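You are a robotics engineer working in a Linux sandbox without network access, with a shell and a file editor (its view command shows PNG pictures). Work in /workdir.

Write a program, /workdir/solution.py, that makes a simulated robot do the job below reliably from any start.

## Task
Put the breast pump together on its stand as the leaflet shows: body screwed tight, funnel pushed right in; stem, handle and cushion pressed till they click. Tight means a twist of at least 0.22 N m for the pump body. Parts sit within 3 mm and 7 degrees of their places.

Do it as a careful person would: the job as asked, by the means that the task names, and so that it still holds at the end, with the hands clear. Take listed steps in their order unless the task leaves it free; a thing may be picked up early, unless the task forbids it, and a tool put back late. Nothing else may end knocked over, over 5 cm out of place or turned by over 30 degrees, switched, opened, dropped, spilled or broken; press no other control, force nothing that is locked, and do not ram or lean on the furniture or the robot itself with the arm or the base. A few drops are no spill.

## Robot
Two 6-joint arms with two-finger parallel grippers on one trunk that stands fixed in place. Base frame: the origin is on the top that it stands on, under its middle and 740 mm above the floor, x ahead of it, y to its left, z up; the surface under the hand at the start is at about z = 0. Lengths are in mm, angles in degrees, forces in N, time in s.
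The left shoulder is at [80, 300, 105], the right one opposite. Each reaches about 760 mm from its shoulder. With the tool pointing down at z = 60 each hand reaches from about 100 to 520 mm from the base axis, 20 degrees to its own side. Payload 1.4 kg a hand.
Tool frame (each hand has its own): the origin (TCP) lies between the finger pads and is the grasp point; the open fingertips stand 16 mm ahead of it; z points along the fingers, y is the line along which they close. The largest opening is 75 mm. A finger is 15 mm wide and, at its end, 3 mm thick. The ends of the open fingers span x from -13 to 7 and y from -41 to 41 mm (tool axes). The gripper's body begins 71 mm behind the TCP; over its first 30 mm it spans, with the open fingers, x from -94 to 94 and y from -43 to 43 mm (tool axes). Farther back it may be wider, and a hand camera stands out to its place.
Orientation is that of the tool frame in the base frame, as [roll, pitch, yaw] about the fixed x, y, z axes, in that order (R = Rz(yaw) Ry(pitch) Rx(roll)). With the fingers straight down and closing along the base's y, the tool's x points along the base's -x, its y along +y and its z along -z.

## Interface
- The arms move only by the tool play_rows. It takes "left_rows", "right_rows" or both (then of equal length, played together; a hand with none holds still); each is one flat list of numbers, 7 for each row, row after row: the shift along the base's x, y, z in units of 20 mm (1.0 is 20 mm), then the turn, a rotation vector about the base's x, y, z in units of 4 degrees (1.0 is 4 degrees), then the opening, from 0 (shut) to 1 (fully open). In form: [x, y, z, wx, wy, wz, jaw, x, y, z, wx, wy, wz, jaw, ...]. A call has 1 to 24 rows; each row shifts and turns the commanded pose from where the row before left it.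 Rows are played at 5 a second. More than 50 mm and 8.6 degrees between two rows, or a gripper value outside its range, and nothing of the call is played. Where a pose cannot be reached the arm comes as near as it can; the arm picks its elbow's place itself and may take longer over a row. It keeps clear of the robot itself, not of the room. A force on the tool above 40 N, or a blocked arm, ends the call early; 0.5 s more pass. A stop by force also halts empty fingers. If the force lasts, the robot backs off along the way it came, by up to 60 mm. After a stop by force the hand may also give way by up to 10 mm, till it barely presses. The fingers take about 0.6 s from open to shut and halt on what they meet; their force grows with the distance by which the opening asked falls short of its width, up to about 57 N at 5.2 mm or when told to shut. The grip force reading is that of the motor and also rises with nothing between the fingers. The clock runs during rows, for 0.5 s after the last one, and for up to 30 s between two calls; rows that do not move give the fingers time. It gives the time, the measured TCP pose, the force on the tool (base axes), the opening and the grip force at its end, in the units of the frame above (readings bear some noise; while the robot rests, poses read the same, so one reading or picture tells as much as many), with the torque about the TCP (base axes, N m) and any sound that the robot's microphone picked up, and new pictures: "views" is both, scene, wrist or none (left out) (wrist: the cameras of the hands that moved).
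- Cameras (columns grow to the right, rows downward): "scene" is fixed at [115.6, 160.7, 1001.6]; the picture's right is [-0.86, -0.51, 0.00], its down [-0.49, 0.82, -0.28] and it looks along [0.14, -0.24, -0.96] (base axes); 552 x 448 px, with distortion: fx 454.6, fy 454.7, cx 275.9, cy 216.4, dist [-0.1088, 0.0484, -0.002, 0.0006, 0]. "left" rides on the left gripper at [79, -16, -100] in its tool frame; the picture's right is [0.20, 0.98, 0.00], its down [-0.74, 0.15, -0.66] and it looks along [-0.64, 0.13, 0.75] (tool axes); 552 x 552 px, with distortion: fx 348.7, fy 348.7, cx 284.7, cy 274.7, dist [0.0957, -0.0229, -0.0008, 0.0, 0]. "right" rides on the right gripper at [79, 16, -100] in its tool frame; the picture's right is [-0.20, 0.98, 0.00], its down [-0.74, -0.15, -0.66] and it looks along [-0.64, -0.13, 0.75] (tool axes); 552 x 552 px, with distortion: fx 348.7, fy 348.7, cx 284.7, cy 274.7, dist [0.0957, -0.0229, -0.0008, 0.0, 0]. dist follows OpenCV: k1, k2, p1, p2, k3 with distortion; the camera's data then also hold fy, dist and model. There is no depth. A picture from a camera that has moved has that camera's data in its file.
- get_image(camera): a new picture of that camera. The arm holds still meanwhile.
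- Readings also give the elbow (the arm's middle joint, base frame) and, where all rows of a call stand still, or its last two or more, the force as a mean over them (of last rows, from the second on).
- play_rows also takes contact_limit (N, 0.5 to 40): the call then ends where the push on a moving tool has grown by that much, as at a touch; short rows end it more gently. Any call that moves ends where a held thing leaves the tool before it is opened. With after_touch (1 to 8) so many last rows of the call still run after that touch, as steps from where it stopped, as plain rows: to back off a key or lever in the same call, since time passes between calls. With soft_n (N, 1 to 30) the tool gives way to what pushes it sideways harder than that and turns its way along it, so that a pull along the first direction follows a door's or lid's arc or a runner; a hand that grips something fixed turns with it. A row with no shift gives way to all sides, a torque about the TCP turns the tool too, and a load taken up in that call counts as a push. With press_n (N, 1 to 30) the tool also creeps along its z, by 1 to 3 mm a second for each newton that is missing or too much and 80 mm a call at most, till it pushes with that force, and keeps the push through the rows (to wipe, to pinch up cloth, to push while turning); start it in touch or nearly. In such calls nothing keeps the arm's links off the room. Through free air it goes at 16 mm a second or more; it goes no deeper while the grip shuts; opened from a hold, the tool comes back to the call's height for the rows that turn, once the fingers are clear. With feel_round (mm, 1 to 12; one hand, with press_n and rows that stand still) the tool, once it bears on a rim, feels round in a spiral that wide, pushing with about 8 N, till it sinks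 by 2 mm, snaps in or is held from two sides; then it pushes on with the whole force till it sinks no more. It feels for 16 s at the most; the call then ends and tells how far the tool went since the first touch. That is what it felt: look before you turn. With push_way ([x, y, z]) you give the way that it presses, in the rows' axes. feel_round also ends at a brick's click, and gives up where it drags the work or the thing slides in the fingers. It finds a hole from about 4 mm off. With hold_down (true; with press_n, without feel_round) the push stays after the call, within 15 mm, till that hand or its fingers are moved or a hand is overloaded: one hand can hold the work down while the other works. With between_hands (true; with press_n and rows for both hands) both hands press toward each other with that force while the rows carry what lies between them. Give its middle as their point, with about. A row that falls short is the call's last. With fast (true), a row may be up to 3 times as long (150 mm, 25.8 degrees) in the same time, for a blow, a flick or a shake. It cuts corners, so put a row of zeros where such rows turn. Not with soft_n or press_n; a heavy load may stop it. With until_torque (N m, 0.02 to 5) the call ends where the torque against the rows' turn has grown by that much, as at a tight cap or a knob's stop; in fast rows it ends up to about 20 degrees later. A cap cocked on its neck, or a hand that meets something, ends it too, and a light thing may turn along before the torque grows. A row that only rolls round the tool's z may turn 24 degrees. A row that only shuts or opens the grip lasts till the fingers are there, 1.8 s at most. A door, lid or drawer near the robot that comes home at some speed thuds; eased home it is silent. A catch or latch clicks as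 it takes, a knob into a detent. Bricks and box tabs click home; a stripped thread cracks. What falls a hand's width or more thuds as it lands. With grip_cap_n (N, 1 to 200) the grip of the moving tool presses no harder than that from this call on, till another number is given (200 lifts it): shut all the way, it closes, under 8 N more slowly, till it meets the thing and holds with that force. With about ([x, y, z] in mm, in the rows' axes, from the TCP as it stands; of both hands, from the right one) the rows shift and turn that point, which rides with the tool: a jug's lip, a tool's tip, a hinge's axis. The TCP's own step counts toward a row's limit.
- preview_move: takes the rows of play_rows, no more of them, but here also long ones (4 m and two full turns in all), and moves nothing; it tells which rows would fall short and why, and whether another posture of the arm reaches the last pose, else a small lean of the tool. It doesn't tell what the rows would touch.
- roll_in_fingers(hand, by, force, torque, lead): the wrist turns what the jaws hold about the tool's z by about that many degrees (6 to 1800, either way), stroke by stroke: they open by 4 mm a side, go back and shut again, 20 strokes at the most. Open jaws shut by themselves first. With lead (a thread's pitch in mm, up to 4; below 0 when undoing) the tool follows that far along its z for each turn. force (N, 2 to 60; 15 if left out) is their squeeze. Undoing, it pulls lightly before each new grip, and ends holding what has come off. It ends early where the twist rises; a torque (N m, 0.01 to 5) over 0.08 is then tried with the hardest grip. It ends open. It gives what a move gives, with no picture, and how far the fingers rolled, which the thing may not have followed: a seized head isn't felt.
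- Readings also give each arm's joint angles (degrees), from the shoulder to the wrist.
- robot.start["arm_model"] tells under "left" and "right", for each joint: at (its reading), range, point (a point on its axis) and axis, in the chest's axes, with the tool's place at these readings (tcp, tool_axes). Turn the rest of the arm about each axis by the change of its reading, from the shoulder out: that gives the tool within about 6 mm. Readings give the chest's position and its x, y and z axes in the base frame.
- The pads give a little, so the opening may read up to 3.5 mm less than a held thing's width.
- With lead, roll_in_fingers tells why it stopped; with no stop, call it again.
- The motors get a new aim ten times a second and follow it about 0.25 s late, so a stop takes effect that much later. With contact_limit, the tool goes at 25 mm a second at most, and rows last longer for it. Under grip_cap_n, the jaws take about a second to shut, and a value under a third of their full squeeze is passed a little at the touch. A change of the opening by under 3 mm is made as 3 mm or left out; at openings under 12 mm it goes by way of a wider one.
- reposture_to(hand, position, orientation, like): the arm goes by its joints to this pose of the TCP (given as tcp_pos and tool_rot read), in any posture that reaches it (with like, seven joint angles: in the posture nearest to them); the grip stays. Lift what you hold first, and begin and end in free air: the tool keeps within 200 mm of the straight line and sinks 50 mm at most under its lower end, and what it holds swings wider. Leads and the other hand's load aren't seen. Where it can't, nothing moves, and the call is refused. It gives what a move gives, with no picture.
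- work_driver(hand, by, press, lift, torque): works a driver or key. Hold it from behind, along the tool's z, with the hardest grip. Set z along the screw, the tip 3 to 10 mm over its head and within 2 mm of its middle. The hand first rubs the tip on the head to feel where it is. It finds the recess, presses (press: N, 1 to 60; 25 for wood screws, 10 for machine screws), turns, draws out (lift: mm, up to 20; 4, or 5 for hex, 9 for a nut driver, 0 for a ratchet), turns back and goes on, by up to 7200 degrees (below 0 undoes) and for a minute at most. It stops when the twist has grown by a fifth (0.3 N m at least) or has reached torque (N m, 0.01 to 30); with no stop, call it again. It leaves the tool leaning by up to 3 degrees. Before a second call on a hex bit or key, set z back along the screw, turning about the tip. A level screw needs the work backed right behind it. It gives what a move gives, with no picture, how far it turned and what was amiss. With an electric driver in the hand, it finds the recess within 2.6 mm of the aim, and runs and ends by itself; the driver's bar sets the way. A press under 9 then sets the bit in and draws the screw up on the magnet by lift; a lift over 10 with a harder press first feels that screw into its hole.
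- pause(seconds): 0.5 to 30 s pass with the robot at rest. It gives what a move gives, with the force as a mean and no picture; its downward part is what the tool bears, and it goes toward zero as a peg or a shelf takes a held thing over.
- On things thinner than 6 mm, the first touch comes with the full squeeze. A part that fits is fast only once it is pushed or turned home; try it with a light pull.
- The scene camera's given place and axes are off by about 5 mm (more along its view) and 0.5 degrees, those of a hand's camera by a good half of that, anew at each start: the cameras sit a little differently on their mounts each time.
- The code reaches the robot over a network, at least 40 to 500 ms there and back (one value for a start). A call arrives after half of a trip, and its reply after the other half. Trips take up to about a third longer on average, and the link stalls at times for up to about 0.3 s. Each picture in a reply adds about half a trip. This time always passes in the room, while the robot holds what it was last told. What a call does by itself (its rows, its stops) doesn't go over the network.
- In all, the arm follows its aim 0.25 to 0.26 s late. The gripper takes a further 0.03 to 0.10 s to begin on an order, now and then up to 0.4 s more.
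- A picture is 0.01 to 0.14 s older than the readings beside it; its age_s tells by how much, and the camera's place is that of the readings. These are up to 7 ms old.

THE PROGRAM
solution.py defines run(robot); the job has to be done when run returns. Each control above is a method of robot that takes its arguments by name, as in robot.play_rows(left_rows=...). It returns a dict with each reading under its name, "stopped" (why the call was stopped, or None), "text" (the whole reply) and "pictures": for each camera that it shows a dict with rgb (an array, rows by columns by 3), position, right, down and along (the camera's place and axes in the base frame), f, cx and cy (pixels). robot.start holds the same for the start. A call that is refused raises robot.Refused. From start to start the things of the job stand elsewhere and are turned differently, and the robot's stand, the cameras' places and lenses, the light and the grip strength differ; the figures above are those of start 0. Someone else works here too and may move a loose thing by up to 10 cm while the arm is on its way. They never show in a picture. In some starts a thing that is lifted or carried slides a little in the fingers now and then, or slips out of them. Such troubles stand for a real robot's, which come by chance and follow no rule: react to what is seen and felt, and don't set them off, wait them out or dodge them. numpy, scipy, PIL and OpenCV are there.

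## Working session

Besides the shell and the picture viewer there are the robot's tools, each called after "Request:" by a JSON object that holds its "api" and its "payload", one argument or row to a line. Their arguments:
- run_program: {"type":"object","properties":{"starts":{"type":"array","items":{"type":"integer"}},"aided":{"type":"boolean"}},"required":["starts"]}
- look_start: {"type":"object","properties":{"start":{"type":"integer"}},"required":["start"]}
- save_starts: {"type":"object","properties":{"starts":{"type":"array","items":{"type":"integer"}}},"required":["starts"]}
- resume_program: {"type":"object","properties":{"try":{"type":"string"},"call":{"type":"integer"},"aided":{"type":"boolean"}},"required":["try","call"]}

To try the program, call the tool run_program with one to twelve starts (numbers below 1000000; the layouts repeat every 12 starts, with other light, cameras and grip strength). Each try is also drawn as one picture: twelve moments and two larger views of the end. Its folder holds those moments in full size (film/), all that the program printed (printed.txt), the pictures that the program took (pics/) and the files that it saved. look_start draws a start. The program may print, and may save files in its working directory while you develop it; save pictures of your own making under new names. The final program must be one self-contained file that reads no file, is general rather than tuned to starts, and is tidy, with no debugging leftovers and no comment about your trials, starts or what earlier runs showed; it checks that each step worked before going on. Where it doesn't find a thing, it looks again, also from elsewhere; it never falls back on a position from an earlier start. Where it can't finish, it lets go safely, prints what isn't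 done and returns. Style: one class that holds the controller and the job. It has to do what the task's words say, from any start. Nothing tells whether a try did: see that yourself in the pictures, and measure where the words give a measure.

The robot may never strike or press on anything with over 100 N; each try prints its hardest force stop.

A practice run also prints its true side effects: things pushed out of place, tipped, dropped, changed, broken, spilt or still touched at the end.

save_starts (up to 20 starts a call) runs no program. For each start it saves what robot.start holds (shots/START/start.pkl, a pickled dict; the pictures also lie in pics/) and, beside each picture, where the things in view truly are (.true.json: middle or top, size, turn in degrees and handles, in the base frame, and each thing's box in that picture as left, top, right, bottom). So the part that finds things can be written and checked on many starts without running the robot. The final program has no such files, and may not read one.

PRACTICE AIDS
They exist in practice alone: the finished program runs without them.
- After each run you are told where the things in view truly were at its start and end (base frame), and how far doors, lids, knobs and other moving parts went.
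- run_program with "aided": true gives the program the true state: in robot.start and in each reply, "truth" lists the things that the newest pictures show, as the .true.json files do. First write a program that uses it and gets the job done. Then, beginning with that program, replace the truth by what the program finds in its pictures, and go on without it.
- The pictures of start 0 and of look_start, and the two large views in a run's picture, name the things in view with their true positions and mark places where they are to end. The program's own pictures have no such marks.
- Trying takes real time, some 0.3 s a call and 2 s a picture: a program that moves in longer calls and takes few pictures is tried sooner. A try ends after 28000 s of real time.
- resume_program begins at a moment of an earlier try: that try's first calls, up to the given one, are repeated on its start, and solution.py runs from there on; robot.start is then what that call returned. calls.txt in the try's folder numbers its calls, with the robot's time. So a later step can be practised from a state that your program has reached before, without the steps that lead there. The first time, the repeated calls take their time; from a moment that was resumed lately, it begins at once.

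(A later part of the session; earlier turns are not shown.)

```bash
cd /workdir; cat src/e_core.py
```

```text
# ---------------------------------------------------------------- the job

FIXED = union(lathe([(0, 0), (48, 0), (48, 80), (28, 110), (28, 700), (0, 700)], 8),
              *[moved(shape, shift(place * (1, 1, 0))) for place in SHOULDER.values()
                for shape in (box(-38, 38, 102, 0, 22), lathe([(0, 0), (45, 0), (45, 105), (0, 105)], 8))])
DRIFT = scatter((0.2, 0.2, 0.2, 0.5, 0.5, 0.5))
ROOM = 12.0
PAD_GIVE = 0.8
BACK_OFF = 45.0


class Trouble(Exception):
    """A step did not go as planned."""


class PumpJob:
    """Keeps the estimate of the scene, moves the arms and works through the leaflet's steps."""

    def __init__(self, robot):
        self.robot = robot
        self.random = np.random.default_rng(0)
        self.nodes, self.arms, self.heard = {}, {}, ''
        self.seated = []
        self.cov = np.diag(np.tile([0.6, 0.6, 0.6, 3, 3, 3, 15, 15, 15], 2) ** 2)
        for k, hand in enumerate(SIDE):
            arm = self.arms[hand] = Record(at=slice(9 * k, 9 * k + 9), error=np.zeros(9), trim=np.zeros(6), opening=FULL_GAP,
                                           held=None)
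            self.read_arm(hand, robot.start)
            arm.aim = arm.q
            self.put(hand, None, EYE, DRIFT)
            self.put(hand + ' camera', hand, camera_mount(hand), scatter((0.25, 0.25, 0.25, 3, 3, 3)))
        scene = robot.start['pictures']['scene']
        turned = Rotation.from_matrix(np.array([scene['right'], scene['down'], scene['along']]).T).as_rotvec(degrees=True)
        self.put('scene camera', None, to_pose(np.r_[turned, scene['position']]), scatter((0.5, 0.5, 0.5, 5, 5, 10)))
        for hand, arm in self.arms.items():
            self.observe(hand, None, chain(hand, arm.q)[-1], np.diag([0, 0, 0, 1, 1, 1]) / 4.0 ** 2)

    # ------------------------------------------------------------ the estimate
    # Each hand, camera and thing is a node with a pose in its parent's frame. The filter's state holds
    # the errors of these poses and, for each arm, the errors of its joint readings and of its base.

    def put(self, name, parent, local, spread):
        """Starts a node anew, with nothing known of it but this pose and covariance."""
        if name not in self.nodes:
            self.nodes[name] = Record(at=slice(len(self.cov), len(self.cov) + 6))
            self.cov = np.pad(self.cov, (0, 6))
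        node = self.nodes[name]
        node.parent, node.local, node.known = parent, local, True
        self.cov[node.at] = self.cov[:, node.at] = 0
        self.cov[node.at, node.at] = spread

    def loosen(self, name, spread):
        at = self.nodes[name].at
        self.cov[at, at] += spread

    def things(self):
        return [name for name in SHAPES if name in self.nodes and self.nodes[name].known]

    def frames(self, hand, q):
        error = self.arms[hand].error
        return shift(error[6:]) @ chain(hand, q + error[:6])

    def solve(self, hand, T):
        """The joint readings at which the tool truly has these poses."""
        error = self.arms[hand].error
        return joint_angles(hand, shift(-error[6:]) @ T @ inv(self.nodes[hand].local)) - error[:6]

    def locate(self, name):
        """A node's pose in the base frame, and how that turns and shifts with the filter's state."""
        if name is None:
            return EYE, np.zeros((6, len(self.cov)))
        node = self.nodes[name]
        T, J = self.locate(node.parent)
        if name in SIDE:
            arm = self.arms[name]
            links = self.frames(name, arm.q)
            T, J[:, arm.at] = links[-1], np.c_[joint_axes(name, links), np.eye(6)[:, 3:]]
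        T = T @ node.local
        J[:, node.at] = adjoint(T)
        return T, J

    def where(self, name):
        return self.locate(name)[0]

    def relative(self, name, reference):
        (T, J), (base, J_base) = self.locate(name), self.locate(reference)
        return inv(base) @ T, adjoint(inv(T)) @ (J - J_base)

    def observe(self, name, reference, seen, information):
        """Takes in that a node was seen at this pose in the frame of another."""
        T, J = self.relative(name, reference)
        gain = self.cov @ J.T @ np.linalg.solve(np.eye(6) + information @ J @ self.cov @ J.T, information)
        change = gain @ to_vector(inv(T) @ seen)
        self.cov -= gain @ (J @ self.cov)
        self.cov = (self.cov + self.cov.T) / 2
        for arm in self.arms.values():
            arm.error = arm.error + change[arm.at]
        for node in self.nodes.values():
            node.local = node.local @ to_pose(change[node.at])

    def attach(self, name, parent):
        """From now on the node moves with this parent."""
        node, A = self.nodes[name], np.eye(len(self.cov))
        node.local, A[node.at] = self.relative(name, parent)
        node.parent, self.cov = parent, A @ self.cov @ A.T

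    def lineage(self, name):
        return [] if name is None else [name] + self.lineage(self.nodes[name].parent)

    def riding_on(self, name):
        return [thing for thing in self.things() if name in self.lineage(thing)]

    # ------------------------------------------------------------ the arms

    def read_arm(self, hand, reply):
        arm = self.arms[hand]
        turned = Rotation.from_euler('xyz', reply[hand + '_tool_rot'], degrees=True).as_rotvec(degrees=True)
        arm.q = joint_angles(hand, to_pose(np.r_[turned, reply[hand + '_tcp_pos']]))
        arm.gap, arm.force = reply[hand + '_finger_gap'], np.array(reply[hand + '_ft_force'])
        arm.torque = np.array(reply[hand + '_wrist_torque'])

    def call(self, control, **arguments):
        reply = getattr(self.robot, control)(**arguments)
        self.heard += str(reply.get('heard', ''))
        for hand, arm in self.arms.items() if control != 'get_image' else ():
            before = arm.q
            self.read_arm(hand, reply)
            node, kept = self.nodes[hand], np.exp(-np.abs(arm.q - before).max() / 50)
            node.local = to_pose(kept * to_vector(node.local))
            self.cov[node.at] *= kept
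            self.cov[:, node.at] *= kept
            self.loosen(hand, (1 - kept ** 2) * DRIFT)
        return reply

    def play(self, paths, **options):
        """Plays a list of joint angles for each given hand, then a row at rest; tells whether they ran through."""
        ways, rows = {}, {}
        for hand, path in paths.items():
            q = [self.arms[hand].aim, *path]
            ways[hand] = np.concatenate([q[:1]] + [self.joint_steps(hand, a, b, 40, 7.5) for a, b in zip(q, q[1:])])
        count = max(len(q) for q in ways.values())
        for hand, q in ways.items():
            arm, T = self.arms[hand], chain(hand, q[np.minimum(np.arange(count + 1), len(q) - 1)])[:, -1]
            rows[hand] = np.c_[np.diff(T[:, :3, 3], axis=0) / 20, to_vector(T[1:] @ inv(T[:-1]))[:, :3] / 4,
                               np.full(count, arm.opening / FULL_GAP)]
            arm.aim = q[-1]
        for k in range(0, count, 24):
            reply = self.call('play_rows', **{hand + '_rows': r[k:k + 24].ravel().tolist() for hand, r in rows.items()}, **options)
            if reply['stopped'] or any('out of reach' in key for key in reply):
                for hand in paths:
                    self.arms[hand].aim, self.arms[hand].trim = self.arms[hand].q, np.zeros(6)
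                return False
        return True

    def joint_steps(self, hand, a, b, step, angle):
        """Joint angles from a, which is left out, to b, so close that the tool moves by no more than step and angle."""
        T = chain(hand, np.linspace(a, b, 9))[:, -1]
        x = to_vector(inv(T[:-1]) @ T[1:])
        n = int(np.ceil(8 * max(norm(x[:, 3:], axis=1).max() / step, norm(x[:, :3], axis=1).max() / angle, 0.1)))
        return np.linspace(a, b, n + 1)[1:]

    def follow(self, hand, poses, **options):
        """Takes the tool through these true poses."""
        arm, q = self.arms[hand], self.solve(hand, np.array(poses))
        if leeway(q).min() < -2:
            raise Trouble(f'the {hand} arm cannot reach that far')
        return self.play({hand: q + arm.trim}, **options)

    def move(self, hand, T, step=12.0, **options):
        return self.follow(hand, between(self.where(hand), T, step, step / 2.5), **options)

    def settle(self, hand, T, tolerance=0.4):
        """Makes up for the joints' give and friction until the tool is at T."""
        arm = self.arms[hand]
        for _ in range(4):
            miss = to_vector(inv(self.where(hand)) @ T)
            if norm(miss[3:]) < tolerance and norm(miss[:3]) < 1.5 * tolerance:
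                return
            arm.trim = np.clip(arm.aim - arm.q, -2, 2)
            self.follow(hand, [T])

    def set_opening(self, hand, opening, **options):
        self.arms[hand].opening = opening
        self.play({hand: [self.arms[hand].aim] * 3}, **options)

    # ------------------------------------------------------------ keeping clear

    def balls(self, hand, q, gap):
        """Centres, for each set of joint angles, and radii of the balls that fill an arm."""
        links = self.frames(hand, q)
        groups = [(links[..., k, :, :], np.array(balls, float)) for k, balls in LINK_BALLS.items()]
        groups.append((links[..., 6, :, :] @ self.nodes[hand].local, hand_balls(hand, gap)))
        return np.concatenate([apply(T, balls[:, :3]) for T, balls in groups], -2), np.concatenate([b[:, 3] for _, b in groups])

    def solids(self, names, view_from=EYE):
        poses = {name: view_from @ self.where(name) for name in names}
        return [(poses[name] @ frame, solid) for name in names for frame, solid in SHAPES[name].solids]

    def clearance(self, hand, q, gap=None, ignore=(), laden=False, alone=False):
        """The least room round an arm at each set of joint angles; laden counts what it holds, alone leaves out the other arm."""
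        arm, other = self.arms[hand], self.arms[OTHER[hand]]
        centres, radii = self.balls(hand, q, arm.gap if gap is None else gap)
        own = norm(centres[:, :6] - centres[:, -4, None], axis=2).min(1) - radii[0] - radii[-4]
        carried = self.riding_on(hand)
        if laden and carried:
            load = np.concatenate([apply(self.relative(name, hand)[0], SKINS[name]) for name in carried])
            centres = np.concatenate([centres, apply(self.frames(hand, q)[:, -1] @ self.nodes[hand].local, load)], 1)
            radii = np.r_[radii, np.ones(len(load))]
        centres, radii = centres[:, 2:], radii[2:]
        points = centres.reshape(-1, 3)
        obstacles = self.solids([name for name in self.things() if name not in carried and name not in ignore])
        room = np.minimum(distance(obstacles + FIXED.solids, points), points[:, 2])
        if not alone:
            theirs, sizes = self.balls(OTHER[hand], other.q, other.gap)
            coarse = (sizes > 10) | (np.arange(len(sizes)) % 5 == 0)
            near = np.flatnonzero((np.abs(points - theirs.mean(0)) < np.abs(theirs - theirs.mean(0)).max(0) + 110).all(1))
            room[near] = np.minimum(room[near], (cdist(points[near], theirs[coarse]) - sizes[coarse] - 10).min(1))
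        return np.minimum(own, (room.reshape(len(q), -1) - radii).min(1))

    def route(self, hand, goal):
        """Joint angles to pass through on a free way to the goal."""
        start = self.arms[hand].q
        ends = np.array([start, goal])
        tight, tips = self.clearance(hand, ends, laden=True) - 1, chain(hand, ends)[:, -1, :3, 3]

        def free(*corners):
            for a, b in zip(corners, corners[1:]):
                q = self.joint_steps(hand, a, b, 10, 4)
                wanted = (tight + 0.1 * cdist(chain(hand, q)[:, -1, :3, 3], tips)).min(1).clip(max=ROOM)
                if (leeway(q) < min(leeway(ends).min(), 2)).any() or (self.clearance(hand, q, laden=True) < wanted).any():
                    return False
            return True

        def shortened(way):
            for k in range(len(way) - 2, 0, -1):
                if free(way[k - 1], way[k + 1]):
                    del way[k]
            return way[1:]

        if free(start, goal):
            return [goal]
        trees = [[start]], [[goal]]
        for attempt in range(400):
            ours, theirs = trees[attempt % 2], trees[1 - attempt % 2]
            way = ours[0 if attempt < 8 else self.random.integers(len(ours))]
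            if attempt < 8:
                q = way[-1] + np.array([0, -1, 0, 0.3, 0, 0]) * 7 * (1 + attempt // 2)
            else:
                q = way[-1] + self.random.normal(size=(6, 6)) * self.random.uniform(4, 30)
                q = np.clip(q, JOINT_LOW + 4, JOINT_HIGH - 4)
                q = q[self.clearance(hand, q, laden=True).argmax()]
            q = np.clip(q, JOINT_LOW + 4, JOINT_HIGH - 4)
            if free(way[-1], q):
                ours.append(way + [q])
                for rest in sorted(theirs, key=lambda w: norm(w[-1] - q))[:2]:
                    if free(q, rest[-1]):
                        return shortened((ours[-1] + rest[::-1])[::1 - attempt % 2 * 2])
        raise Trouble(f'no free way for the {hand} arm')

    def travel(self, hand, T):
        """Takes the tool to T on a way that keeps clear of everything known."""
        arm, goal = self.arms[hand], self.solve(hand, T)
        if leeway(goal) < -1:
            raise Trouble(f'the {hand} arm cannot reach that far')
        corners, path = [arm.aim] + self.route(hand, goal), []
        for a, b in zip(corners, corners[1:]):
            path += [*self.joint_steps(hand, a, b, 30, 7), b]
        arm.trim = np.zeros(6)
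        if not self.play({hand: path}):
            raise Trouble(f'the {hand} arm was stopped on its way')

    def rest(self, hand):
        T = shift(SHOULDER[hand] + (170, 50 * SIDE[hand], 125)) @ aimed(15 * SIDE[hand], 25)
        if np.abs(self.arms[hand].q - self.solve(hand, T)).max() > 5:
            self.travel(hand, T)

    # ------------------------------------------------------------ measuring

    def picture(self, camera):
        view = make_view(self.call('get_image', camera=camera)['pictures'][camera])
        view.camera = camera + ' camera'
        return view

    def cover(self, view, name):
        """What may hide a thing, in the camera's frame."""
        W = inv(self.where(view.camera))
        balls = [self.balls(hand, arm.q, arm.gap) for hand, arm in self.arms.items()]
        balls = np.concatenate([np.c_[apply(W, centres), radii + 0.8] for centres, radii in balls])
        return Record(balls=balls[(balls[:, 2] > 0) & (norm(balls[:, :3], axis=1) > balls[:, 3] + 15)],
                      solids=self.solids([thing for thing in self.things() if thing != name], W))

    def calibrate_mount(self, hand, picture):
        """Finds how a hand's camera sits from where the fingers show in its picture."""
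        view, shape, bare = make_view(picture), jaws(self.arms[hand].gap), Record(balls=np.zeros((0, 4)), solids=[])
        C, J = self.relative(hand, hand + ' camera')
        fits = [refine(view, shape, C @ shift(offset), C, J @ self.cov @ J.T, bare, (14, 10, 8, 6, 4, 3, 2, 1.5))
                for offset in np.r_[np.zeros((1, 3)), 4 * np.eye(3), -4 * np.eye(3)]]
        fit = max(fits, key=lambda f: f.quality)
        if fit.quality > 0.4:
            self.observe(hand, hand + ' camera', fit.pose, softened(fit.information, scatter((0.1, 0.1, 0.1, 0.3, 0.3, 0.3))))

    def shape(self, name):
        """A thing's shape as it is now: a soft part is squashed between the fingers."""
        for hand, arm in self.arms.items():
            if arm.held == name and PARTS[name].squeeze < 200:
                across, S = self.relative(hand, name)[0][:3, 1], EYE.copy()
                S[:3, :3] -= np.outer(across, across) * np.clip(1 - (arm.gap + PAD_GIVE) / arm.width, 0, 0.5)
                return moved(SHAPES[name], S)
        return SHAPES[name]

    def fit(self, view, name):
        """The best fit of a thing near where it is expected, or None where too little of it would show."""
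        shape, cover = self.shape(name), self.cover(view, name)
        C, J = self.relative(name, view.camera)
        spread = J @ self.cov @ J.T
        line = outline(view, shape, C, cover, step=4)
        if line.shown < 0.3 or line.weight.sum() < 8:
            return None
        motion = edge_motion(view, line, C)
        blur = np.sqrt(np.percentile((motion @ spread * motion).sum(1), 90))
        poses = [C] + [T for _, T in (slide(view, shape, C, 3 * blur + 3, cover) if blur > 1.5 else ())]
        firmness = np.linalg.inv(spread + scatter((0.5,) * 6))
        fits = [refine(view, shape, T, C, 4 * spread + scatter((1.5, 1.5, 1.5, 1, 1, 1)), cover) for T in poses]
        for fit in fits:
            miss = to_vector(inv(C) @ fit.pose)
            fit.surprise = miss @ firmness @ miss
        return max(fits, key=lambda f: f.quality * min(1, f.shown / line.shown + 0.2) - 0.002 * min(f.surprise, 50))

    def take_in(self, view, name, fit):
        sight = inv(fit.pose)[:3, 3] - SKINS[name].mean(0)
        noise = scatter((0.4, 0.4, 0.4, 0.25, 0.25, 0.25), shift(SKINS[name].mean(0)))
        noise[3:, 3:] += np.outer(sight, sight) * (0.2 / np.ptp(SKINS[name], axis=0).mean() + 0.008) ** 2
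        self.observe(name, view.camera, fit.pose, softened(fit.information, noise / fit.shown))

    def unsettle(self, name):
        """Allows for a thing, or what it stands on, having been moved or having slid in the fingers."""
        for thing in self.lineage(name):
            parent = self.nodes[thing].parent
            if parent in SIDE:
                self.loosen(thing, scatter((3, 10, 3, 4, 1, 4), self.relative(parent, thing)[0]))
            elif thing in self.seated:
                self.loosen(thing, scatter((3, 3, 0, 0.5, 0.5, 0.5) if thing == 'bottle' else (1, 1, 4, 0.5, 0.5, 1)))
            elif thing in SHAPES:
                T = self.where(thing)
                self.loosen(thing, scatter((1, 1, 8, 12, 12, 0.5), inv(T) @ shift(T[:3, 3])))

    def measure(self, view, name):
        """Updates a thing from a picture: True where it was seen, False where it is missing, None where it is hidden."""
        fit = self.fit(view, name)
        if fit is None:
            return None
        if fit.quality < SURE_FIT or fit.surprise > 25:
            before = self.cov.copy()
            self.unsettle(name)
            wider = self.fit(view, name)
            if wider is not None and wider.quality > max(SURE_FIT, fit.quality + (0.1 if fit.surprise < 25 else -0.03)):
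                fit = wider
            else:
                self.cov = before
        if fit.quality < GOOD_FIT:
            return False
        self.take_in(view, name, fit)
        return True

    def look(self, camera, *names):
        view = self.picture(camera)
        return [self.measure(view, name) for name in names]
```

```bash
cd /workdir; cat src/g_job.py | sed -n 1,260p
```

```text
    # ------------------------------------------------------------ gripping

    def viewpoint(self, hand, point, reach, apart_from=None):
        """A free tool pose from which the hand's camera sees a point from about this far, below the fingers."""
        bearing = heading(point - SHOULDER[hand])
        swing, tilt, far = (g.ravel() for g in np.meshgrid(np.arange(-75, 76, 15), np.arange(0, 71, 10), (1, 1.2, 1.5)))
        sight = unit(np.array([0, -0.36, 1]))
        T = shift(point) @ aimed(bearing + swing, tilt) @ shift(-apply(camera_mount(hand), np.outer(far * reach, sight)))
        q = self.solve(hand, T)
        cost = np.abs(swing) / 90 + np.abs(tilt - 25) / 40 + 3 * far
        eyes = apply(T, camera_mount(hand)[:3, 3])
        if apart_from is not None:
            cost += np.abs(angle_between(eyes - point, apart_from - point) - 90) / 25
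        centres, radii = self.balls(OTHER[hand], self.arms[OTHER[hand]].q, self.arms[OTHER[hand]].gap)
        cost += 2 * hidden_by_balls(np.c_[centres, radii + 5][radii > 5], point, eyes).any(1)
        cost += 2 * hidden(self.solids([n for n in self.things() if distance(self.solids([n]), point[None])[0] > 25]), point, eyes)
        fine = np.flatnonzero(leeway(q) > 4)
        fine = fine[self.clearance(hand, q[fine], FULL_GAP, laden=True) > 20] if len(fine) else fine
        return T[fine[cost[fine].argmin()]] if len(fine) else None

    def middle(self, name):
        return apply(self.where(name), SKINS[name].mean(0))

    def nearest_hand(self, point):
        return min(SIDE, key=lambda hand: norm(SHOULDER[hand] - point))

    def inspect(self, hand, *names, reach=200, apart_from=None):
        """Takes a hand's camera to where it sees the last of these things, and measures them all."""
        T = self.viewpoint(hand, self.middle(names[-1]), reach, apart_from)
        if T is None:
            return [None] * len(names)
        self.arms[hand].opening = FULL_GAP
        self.travel(hand, T)
        return self.look(hand, *names)

    def rate_grips(self, hand, name, part_poses, grips, way_out, wanted=True, force=0 * UP, alone=True):
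        """Cost of holding a part at these poses with these grips, pushing with a force, and of the way out; inf if impossible."""
        tools = part_poses @ grips.pose
        shape, tools = tools.shape[:-2], tools.reshape(-1, 4, 4)
        opening = np.broadcast_to(grips.opening, shape).ravel()
        q = self.solve(hand, shift(np.multiply.outer((0, 0.5, 1), way_out[None])) @ tools)
        left = np.minimum(leeway(q).min(0), leeway(q[0] + joint_give(hand, q[0], force)))
        cost = np.where((left > 3) & np.broadcast_to(wanted, shape).ravel(), 3 / np.maximum(left, 1), np.inf)
        for gap in np.unique(opening):
            k = np.flatnonzero(np.isfinite(cost) & (opening == gap))
            if len(k):
                room = self.clearance(hand, q[:, k].reshape(-1, 6), gap, self.riding_on(name), alone=alone).reshape(3, -1).min(0)
                cost[k] += np.where(room > 0.5, 1.5 / np.maximum(room, 0.5), np.inf)
        return (cost + np.nan_to_num(np.abs(q[0, :, 4] - 90) / 90 + np.abs(q[0, :, 5]) / 200)).reshape(shape)

    def cheapest(self, hand, grips, cost):
        k = np.unravel_index(cost.argmin(), cost.shape)
        return Record(cost=cost[k], hand=hand, pose=grips.pose[k], width=grips.width[k[0], 0], opening=grips.opening[k[0], 0])

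    def seat(self, name):
        return self.where(PARTS[name].on) @ PARTS[name].seat

    def rate_taking(self, hand, name):
        grips = GRIPS[name]
        return grips.cost + self.rate_grips(hand, name, self.where(name), grips, UP * (PARTS[name].lift + 15), np.isfinite(grips.cost))

    def rate_giving(self, hand, name, grips, spins=0, wanted=True):
        part, seat = PARTS[name], self.seat(name)
        return self.rate_grips(hand, name, seat @ rz(spins), grips, seat[:3, 2] * (part.depth + 15), wanted, -part.push * seat[:3, 2])

    def choose_grip(self, name, taking=None):
        """The hand and grip that suit both taking a part up and putting it in its place."""
        options = []
        for hand in SIDE:
            take = taking[hand] if taking else self.rate_taking(hand, name)
            wanted = np.isfinite(take) if PARTS[name].keyed else np.isfinite(take).any(1)[:, None]
            give = self.rate_giving(hand, name, GRIPS[name], wanted=wanted)
            options.append(self.cheapest(hand, GRIPS[name], take + (give if PARTS[name].keyed else give.min(1, keepdims=True))))
        return min(options, key=lambda option: option.cost)

    def grasp(self, name, grip, height):
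        """Comes down on a thing from this height, watching it, and closes the fingers on it."""
        hand, arm = grip.hand, self.arms[grip.hand]
        if not np.isfinite(grip.cost):
            raise Trouble(f'there is no way to grip the {name}')
        arm.opening = grip.opening
        self.travel(hand, rise(height) @ self.where(name) @ grip.pose)
        seen = self.look(hand, name)
        if seen == [False]:
            raise Trouble(f'the {name} is not where it was')
        self.settle(hand, rise(height) @ self.where(name) @ grip.pose, 1.5)
        self.move(hand, rise(3) @ self.where(name) @ grip.pose)
        if not any(seen + self.look(hand, name)) and name not in self.seated:
            raise Trouble(f'the {name} does not show between the fingers')
        self.settle(hand, self.where(name) @ grip.pose, 0.6)
        self.set_opening(hand, 0, grip_cap_n=PARTS[name].squeeze)
        if not (0.5 * grip.width if PARTS[name].squeeze < 200 else grip.width - 4.5) < arm.gap < grip.width + 3:
            raise Trouble(f'the fingers missed the {name}')

    def pick(self, name):
        """Takes a part up; gives the hand that holds it."""
        part, grip = PARTS[name], self.choose_grip(name)
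        hand = grip.hand if np.isfinite(grip.cost) else self.nearest_hand(self.middle(name))
        self.rest(OTHER[hand])
        if self.inspect(hand, name) == [False]:
            raise Trouble(f'the {name} is not where it was')
        grip = self.choose_grip(name)
        hand, arm = grip.hand, self.arms[grip.hand]
        self.rest(OTHER[hand])
        self.grasp(name, grip, part.lift + 15)
        self.attach(name, hand)
        arm.held, arm.width = name, grip.width
        self.loosen(name, scatter((2, 3, 2, 0.7, 1.5, 0.7), grip.pose))
        self.centre_in_fingers(hand, name)
        self.move(hand, rise(part.lift + 15) @ self.where(hand), 8)
        self.check_held(hand)
        self.look(hand, name)
        return hand

    def check_held(self, hand):
        arm = self.arms[hand]
        if arm.gap < 0.35 * arm.width:
            raise Trouble(f'the {arm.held} has slipped out of the fingers')

    def centre_in_fingers(self, hand, name):
        """Takes in that the closed fingers hold a round part with its axis midway between them."""
        G = self.relative(name, hand)[0]
        pad = inv(G) @ shift((0, 0, 8))
        axis = unit(G[:3, 2] * (1, 0, 1))
        straight = G @ to_pose(np.r_[G[:3, :3].T @ np.cross(G[:3, 2], axis) * np.degrees(1), 0, 0, 0])
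        straight = shift((0, -apply(straight, UP * pad[2, 3])[1], 0)) @ straight
        frame = rise(pad[2, 3]) @ rz(heading(pad[:3, 1]) - 90)
        self.observe(name, hand, straight, np.linalg.inv(scatter((1.5, 1e3, 1e3, 1e3, 0.4, 1e3), frame)))

    def let_go(self, hand, onto, way_out):
        """Opens the hand and draws it back; the part is then taken to rest on the given thing."""
        arm = self.arms[hand]
        name, arm.held = arm.held, None
        self.attach(name, onto)
        self.loosen(name, scatter((1, 1, 1, 0.7, 0.7, 1)))
        self.set_opening(hand, min(FULL_GAP, arm.width + 18))
        self.move(hand, shift(way_out) @ self.where(hand), 8)

    # ------------------------------------------------------------ putting in

    def tool_for(self, hand, name, aim, height):
        """The tool's pose when the held part is this far short of its place, which aim turns and shifts."""
        return self.seat(name) @ aim @ rise(height) @ inv(self.relative(name, hand)[0])

    def offset(self, name):
        """How far a part is from its place: across, along its axis, and in tilt."""
        T = inv(self.seat(name)) @ self.where(name)
        middle = apply(T, UP * SKINS[name][:, 2].mean()) - UP * SKINS[name][:, 2].mean()
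        return norm(middle[:2]), middle[2], angle_between(T[:3, 2], UP)

    def watch(self, cameras, name):
        """Measures a held part and what it goes on with these cameras."""
        names = self.lineage(PARTS[name].on)[1::-1] + [name]
        seen = np.array([self.look(camera, *names) for camera in cameras])
        return (seen == True).any(0)[-2:]

    def insert(self, hand, name):
        """Brings the held part before its place, lines it up by both hands' cameras and slides it in; gives the aim."""
        part, helper = PARTS[name], OTHER[hand]
        spins = np.arange(0, 1 if part.keyed else 360, 5)
        held = Record(pose=inv(self.relative(name, hand)[0]), opening=min(FULL_GAP, self.arms[hand].width + 18))
        cost = self.rate_giving(hand, name, held, spins)
        if not np.isfinite(cost.min()):
            raise Trouble(f'the {name} cannot be brought to its place in this grip')
        aim, cameras = rz(spins[cost.argmin()]), [hand]
        self.travel(hand, self.tool_for(hand, name, aim, part.depth + 15))
        self.check_held(hand)
        self.watch(cameras, name)
        T = self.viewpoint(helper, apply(self.seat(name), UP * (part.depth + 5)), 210, self.where(hand + ' camera')[:3, 3])
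        if T is not None:
            self.arms[helper].opening = FULL_GAP
            self.travel(helper, T)
            self.watch([helper], name)
            cameras.append(helper)
        for nudge in NUDGES:
            self.move(hand, self.tool_for(hand, name, aim, part.depth + 6))
            self.settle(hand, self.tool_for(hand, name, aim, part.depth + 4))
            if not self.watch(cameras, name).all():
                raise Trouble(f'the {name} or the {part.on} is not where it should be')
            self.settle(hand, self.tool_for(hand, name, aim @ nudge, part.depth + 2))
            if self.slide_in(hand, name, aim @ nudge, cameras):
                return aim
        raise Trouble(f'the {name} does not go in')

    def slide_in(self, hand, name, aim, cameras):
        """Tells whether the part went in; it backs out again where it did not."""
        part, start = PARTS[name], self.where(hand)
        height = part.depth + 2
        for goal in [part.depth - 8] * (part.depth > 15) + [part.short]:
            done = self.follow(hand, self.tool_for(hand, name, aim, np.linspace(height, goal, int((height - goal) / 2) + 2)[1:]))
            self.check_held(hand)
            if height > part.depth:
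                self.jostle()
                self.watch(cameras, name)
            height = goal
            self.rec_in(hand, name, goal)
            if not done or self.offset(name)[1] > goal + 3:
                self.move(hand, start, 4)
                self.jostle()
                return False
        return True

    def jostle(self):
        """Allows for the bottle having rocked in the stand, and the stand having crept."""
        self.loosen('stand', scatter((0, 0, 0, 0.7, 0.7, 0)))
        if 'bottle' in self.seated:
            self.loosen('bottle', scatter((1, 1, 0, 0.4, 0.4, 0)))

    # ------------------------------------------------------------ pressing

    def bearing(self, hand, T, way, force):
        """Joint aims at which the tool stays on the line through T along way and pushes along it."""
        q = self.solve(hand, shift((self.where(hand) - T)[:3, 3] @ way * way) @ T)
        return q + joint_give(hand, q, force * way)

    def press(self, hand, T, way, forces, holder=None):
        """Pushes harder and harder till something clicks, while the holder pushes back; gives the last force."""
        held_at = self.where(holder) if holder else None
        for force in forces:
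            paths = {hand: [self.bearing(hand, T, way, force)] * 2}
            if holder:
                q = self.solve(holder, shift(0.3 * force * brace(way)) @ held_at)
                paths[holder] = [q + joint_give(holder, q, force * brace(way))] * 2
            done = not self.play(paths)
            self.rec(hand, T, force, holder, held_at)
            if done or self.heard or norm(self.arms[hand].force) > 27:
                break
        return force

    def ease_off(self, poses):
        """Takes the load off these hands, which end at the given poses."""
        for _ in range(2):
            if self.play({hand: np.linspace(self.arms[hand].aim, self.solve(hand, T), 5)[1:] for hand, T in poses.items()}):
                break
        for hand in poses:
            self.arms[hand].trim = np.zeros(6)

    def choose_hold(self, hand, way):
        """The best grip on the handle's cap for holding the pump against a push this way."""
        grips, T, force = GRIPS['handle'], self.where('handle'), 26 * brace(way)
        askew = angle_between((T @ grips.pose)[..., :3, 2], force)
        cost = self.rate_grips(hand, 'handle', T, grips, 30 * UP, np.isfinite(grips.cost) & (askew < 80), force, alone=False)
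        return self.cheapest(hand, grips, cost + (askew / 30) ** 2)

    def press_home(self, hand, way):
        """Presses with one hand, and where that is sideways holds the pump with the other; tells whether it clicked."""
        holder = OTHER[hand] if way[2] > -0.9 else None
        if holder:
            self.grasp('handle', self.choose_hold(holder, way), 30)
        poses = {h: self.where(h) for h in (hand, holder) if h}
        self.press(hand, poses[hand], way, FORCES, holder)
        self.ease_off(poses)
        self.jostle()
        return bool(self.heard)

    def draw_back(self, hand, way, opening=FULL_GAP):
        self.set_opening(hand, opening, grip_cap_n=200)
        self.move(hand, shift(way) @ self.where(hand))

    def poke(self, name):
```

```bash
cd /workdir; cat src/g_job.py | sed -n 260,490p
```

```text
    def poke(self, name):
        """Presses the cushion home with the fingertips inside it; tells whether it clicked."""
        seat = self.seat(name)
        axis, options = seat[:3, 2], []
        for hand in SIDE:
            cost = self.rate_grips(hand, name, seat, POKE, 25 * axis, force=-26 * axis)
            options.append(self.cheapest(hand, POKE, cost + norm(self.where(hand)[:3, 3] - seat[:3, 3]) / 100))
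        grip = min(options, key=lambda option: option.cost)
        if not np.isfinite(grip.cost):
            raise Trouble(f'the {name} cannot be pressed')
        hand = grip.hand
        self.set_opening(hand, grip.opening, grip_cap_n=200)
        self.travel(hand, self.seat(name) @ rise(25) @ grip.pose)
        self.look(hand, PARTS[name].on, name)
        self.move(hand, self.seat(name) @ rise(5) @ grip.pose, 6)
        self.settle(hand, self.seat(name) @ rise(3) @ grip.pose, 0.8)
        clicked = self.press_home(hand, -axis)
        self.draw_back(hand, 25 * axis, grip.opening - 8)
        self.draw_back(OTHER[hand], 30 * UP)
        return clicked

    # ------------------------------------------------------------ screwing

    def best_stroke(self, wanted, force):
        """The grip on the body from which a hand can turn it best by the wanted angle, and how far."""
        grips, way, options = GRIPS['body'], int(np.sign(wanted)), []
        for hand in SIDE:
            cost = self.rate_grips(hand, 'body', self.where('body'), grips, UP * 20, force=-force * UP)
            reach = np.cumprod([np.roll(np.isfinite(cost), -way * k, 1) for k in range(20)], 0).sum(0) * 10 - 10
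            reach = np.minimum(reach, abs(wanted))
            halfway = np.take_along_axis(cost, (np.arange(len(SPINS)) + way * (reach // 20).astype(int)) % len(SPINS), 1)
            cost = cost + grips.cost + halfway - reach / 7 + norm(self.where(hand)[:3, 3] - self.middle('body')) / 100
            options.append(self.cheapest(hand, grips, cost))
            options[-1].angle = way * reach.flat[cost.argmin()]
        return min(options, key=lambda option: option.cost)

    def tighten(self, hand, T):
        """Presses the bottle firmly into the stand, so that it cannot turn along, and twists on; tells whether the body is tight."""
        arm, axis = self.arms[hand], self.where('body')
        force = self.press(hand, T, -UP, (14, 20, 24))
        before = arm.torque[2]
        for angle in range(3, 16, 3):
            P = spun(T, -angle, axis)
            self.play({hand: [self.bearing(hand, P, -UP, force)]})
            self.rec(hand, P, force)
            if arm.torque[2] - before > TIGHT:
                break
        tight = arm.torque[2] - before > TIGHT
        self.ease_off({hand: P})
        return tight

    def stroke(self, wanted, force=0, test=False):
        """Turns the body once, bearing down on it, and may test it; gives the angle and whether it proved tight."""
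        grip = self.best_stroke(wanted, 24 if test else force)
        hand, node, tight = grip.hand, self.nodes['body'], False
        self.rest(OTHER[hand])
        self.grasp('body', grip, 20)
        T, angle = self.where(hand), grip.angle + 12 * test
        poses = spun(T, np.linspace(0, angle, int(abs(angle) // 5) + 2), self.where('body'))
        self.heard = ''
        if force:
            self.press(hand, T, -UP, [force])
        self.play({hand: [self.bearing(hand, rise(-0.2 * force) @ P, -UP, force) for P in poses]})
        self.rec(hand, poses[-1], force)
        if test:
            tight = self.tighten(hand, poses[-1])
        elif force:
            self.ease_off({hand: poses[-1]})
        turned = to_vector(self.where(hand) @ inv(T))[2]
        node.local = node.local @ rz(turned) @ rise(max(min(turned / 120, 0), min(-self.offset('body')[1], 0)))
        self.loosen('body', scatter((0.3, 0.3, 4, 0.2, 0.2, 0.7)))
        self.jostle()
        self.jostle()
        self.draw_back(hand, 20 * UP)
        return turned, tight

    def screw(self):
        turned = 0
        for _ in range(24):
            angle, tight = self.stroke(-150, PARTS['body'].push, turned < -450 or self.offset('body')[1] < 1.5)
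            turned += angle
            if tight:
                return self.straighten()
        raise Trouble('the body does not get tight')

    def straighten(self):
        """Looks at the pump, and stands it upright where the bottle leans in the stand."""
        for _ in range(3):
            hand = self.nearest_hand(self.middle('body'))
            self.rest(OTHER[hand])
            self.jostle()
            if not any(self.inspect(hand, 'body', 'stand', 'bottle', reach=260)):
                raise Trouble('the pump is not where it was')
            if self.offset('bottle')[2] < 2:
                return
            name = 'handle' if 'handle' in self.seated else 'body'
            grips = GRIPS[name]
            grip = min((self.cheapest(h, grips, self.rate_taking(h, name)) for h in SIDE), key=lambda option: option.cost)
            self.rest(OTHER[grip.hand])
            self.grasp(name, grip, 30)
            bottle = self.nodes['bottle']
            upright = PARTS['bottle'].seat @ rz(heading(bottle.local[:3, 0]))
            T = self.where('stand') @ upright @ inv(self.where('bottle')) @ self.where(grip.hand)
            self.move(grip.hand, T, 3)
            self.heard = ''
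            self.press(grip.hand, T, -UP, [6])
            self.ease_off({grip.hand: T})
            bottle.local = upright
            self.draw_back(grip.hand, 30 * UP)
        raise Trouble('the bottle leans in the stand')

    def rate_turn(self, angle, taking):
        """What the steps that are left would cost with the body turned by this angle."""
        plan = copy(self)
        plan.nodes, plan.arms, cost = deepcopy(self.nodes), deepcopy(self.arms), abs(angle) / 400
        plan.nodes['body'].local = plan.nodes['body'].local @ rz(angle)
        for name in ('handle', 'funnel', 'cushion'):
            grip = plan.choose_grip(name, taking[name])
            cost += grip.cost
            if not np.isfinite(cost):
                break
            plan.nodes[name].parent, plan.nodes[name].local = PARTS[name].on, PARTS[name].seat
            if name == 'funnel':
                spin = SPINS[plan.rate_giving(grip.hand, name, grip, SPINS).argmin()]
                plan.arms[grip.hand].q = plan.solve(grip.hand, plan.seat(name) @ rz(spin) @ grip.pose)
                cost += plan.choose_hold(OTHER[grip.hand], -plan.seat(name)[:3, 2]).cost
        return cost

    def turn_pump(self):
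        """Turns the pump in its stand so that one hand can push into the port while the other holds against it."""
        taking = {name: {hand: self.rate_taking(hand, name) for hand in SIDE} for name in ('handle', 'funnel', 'cushion')}
        hand = min(SIDE, key=lambda h: taking['funnel'][h].min())
        goals = heading(self.middle('body') - SHOULDER[hand]) + np.arange(-70, 71, 10)
        costs = np.array([self.rate_turn(wrap(goal - heading(self.where('body')[:3, 0])), taking) for goal in goals])
        if not np.isfinite(costs.min()):
            raise Trouble('no turn of the pump lets the hands reach the port')
        goal = goals[np.convolve(np.pad(costs.clip(max=costs.min() + 8), 1, 'edge'), (1, 2, 1), 'valid').argmin()]
        self.note_turn(goals, costs, goal)
        for _ in range(6):
            angle = wrap(goal - heading(self.where('body')[:3, 0]))
            if abs(angle) < 5:
                return self.straighten()
            self.look(self.stroke(angle) and self.nearest_hand(self.middle('body')), 'body')
        raise Trouble('the pump does not turn')

    # ------------------------------------------------------------ the leaflet's steps

    def mount(self, name):
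        """Takes a part, puts it in its place, presses it home where it needs that, and checks it."""
        part = PARTS[name]
        hand = self.nodes[name].parent if self.nodes[name].parent in SIDE else self.pick(name)
        self.heard = ''
        self.insert(hand, name)
        axis, fast = self.seat(name)[:3, 2], True
        if part.push > 10:
            fast = self.press_home(hand, -axis) or name == 'funnel'
        self.let_go(hand, part.on, axis * (part.lift + 10))
        if name == 'funnel':
            self.draw_back(OTHER[hand], 30 * UP)
        if name == 'cushion':
            fast = self.poke(name)
        if not fast:
            raise Trouble(f'the {name} did not click')
        self.check_place(hand, name)
        self.seated.append(name)

    def check_place(self, hand, name):
        node, part = self.nodes[name], PARTS[name]
        self.loosen(name, scatter((1.5, 1.5, 0, 0.7, 0.7, 1.5)))
        if name == 'body':
            seat = part.seat @ rise(part.short)
        else:
            seat = part.seat
        seen = self.look(hand, part.on, name)[1]
        if not seen:
            seen = self.inspect(hand, part.on, name)[1] or self.inspect(OTHER[hand], part.on, name)[1]
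        across, along, tilt = self.offset(name)
        self.note_place(name, seen, across, along, tilt)
        if not seen or across > 3.5 or along > 3 + 6 * (name == 'body') or tilt > 7:
            raise Trouble(f'the {name} is not in its place')
        self.observe(name, part.on, seat @ rz(heading((inv(seat) @ node.local)[:3, 0])),
                     np.diag([1, 1, 0, 3, 3, 2]))

    def recover(self):
        """Frees the hands of all but a part that is well held, and looks the table over again."""
        for hand, arm in self.arms.items():
            if arm.held and arm.gap < 0.35 * arm.width:
                self.nodes[arm.held].parent, self.nodes[arm.held].known, arm.held = None, False, None
            if not arm.held:
                self.set_opening(hand, FULL_GAP, grip_cap_n=200)
            T = self.where(hand)
            ways = shift(30 * unit(UP - np.multiply.outer((0, 1, 3), T[:3, 2]))) @ T
            ways = ways[leeway(self.solve(hand, ways)) > 1]
            if len(ways) and self.clearance(hand, arm.q[None], laden=True)[0] < 15:
                self.move(hand, ways[self.clearance(hand, self.solve(hand, ways), laden=True).argmax()], 6)
        self.survey()

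    def attempt(self, step, *arguments):
        for tries_left in range(TRIES - 1, -1, -1):
            try:
                return step(*arguments)
            except Trouble as trouble:
                if not tries_left:
                    raise
                self.note_trouble(trouble)
                self.recover()

    def run(self):
        steps = [(f'{name} in place', self.mount, name) for name in PARTS] + [('pump upright', self.straighten)]
        steps[3:3] = [('body tight', self.screw), ('port turned to the hands', self.turn_pump)]
        try:
            for hand in SIDE:
                self.calibrate_mount(hand, self.robot.start['pictures'][hand])
            self.survey()
            while steps:
                self.attempt(*steps[0][1:])
                self.note_step(steps.pop(0)[0])
        except (Trouble, self.robot.Refused) as trouble:
            print(f'Stopped, since {trouble}. Not done:', ', '.join(step[0] for step in steps))
        for hand in SIDE:
            self.rest(hand)


def run(robot):
    PumpJob(robot).run()
```

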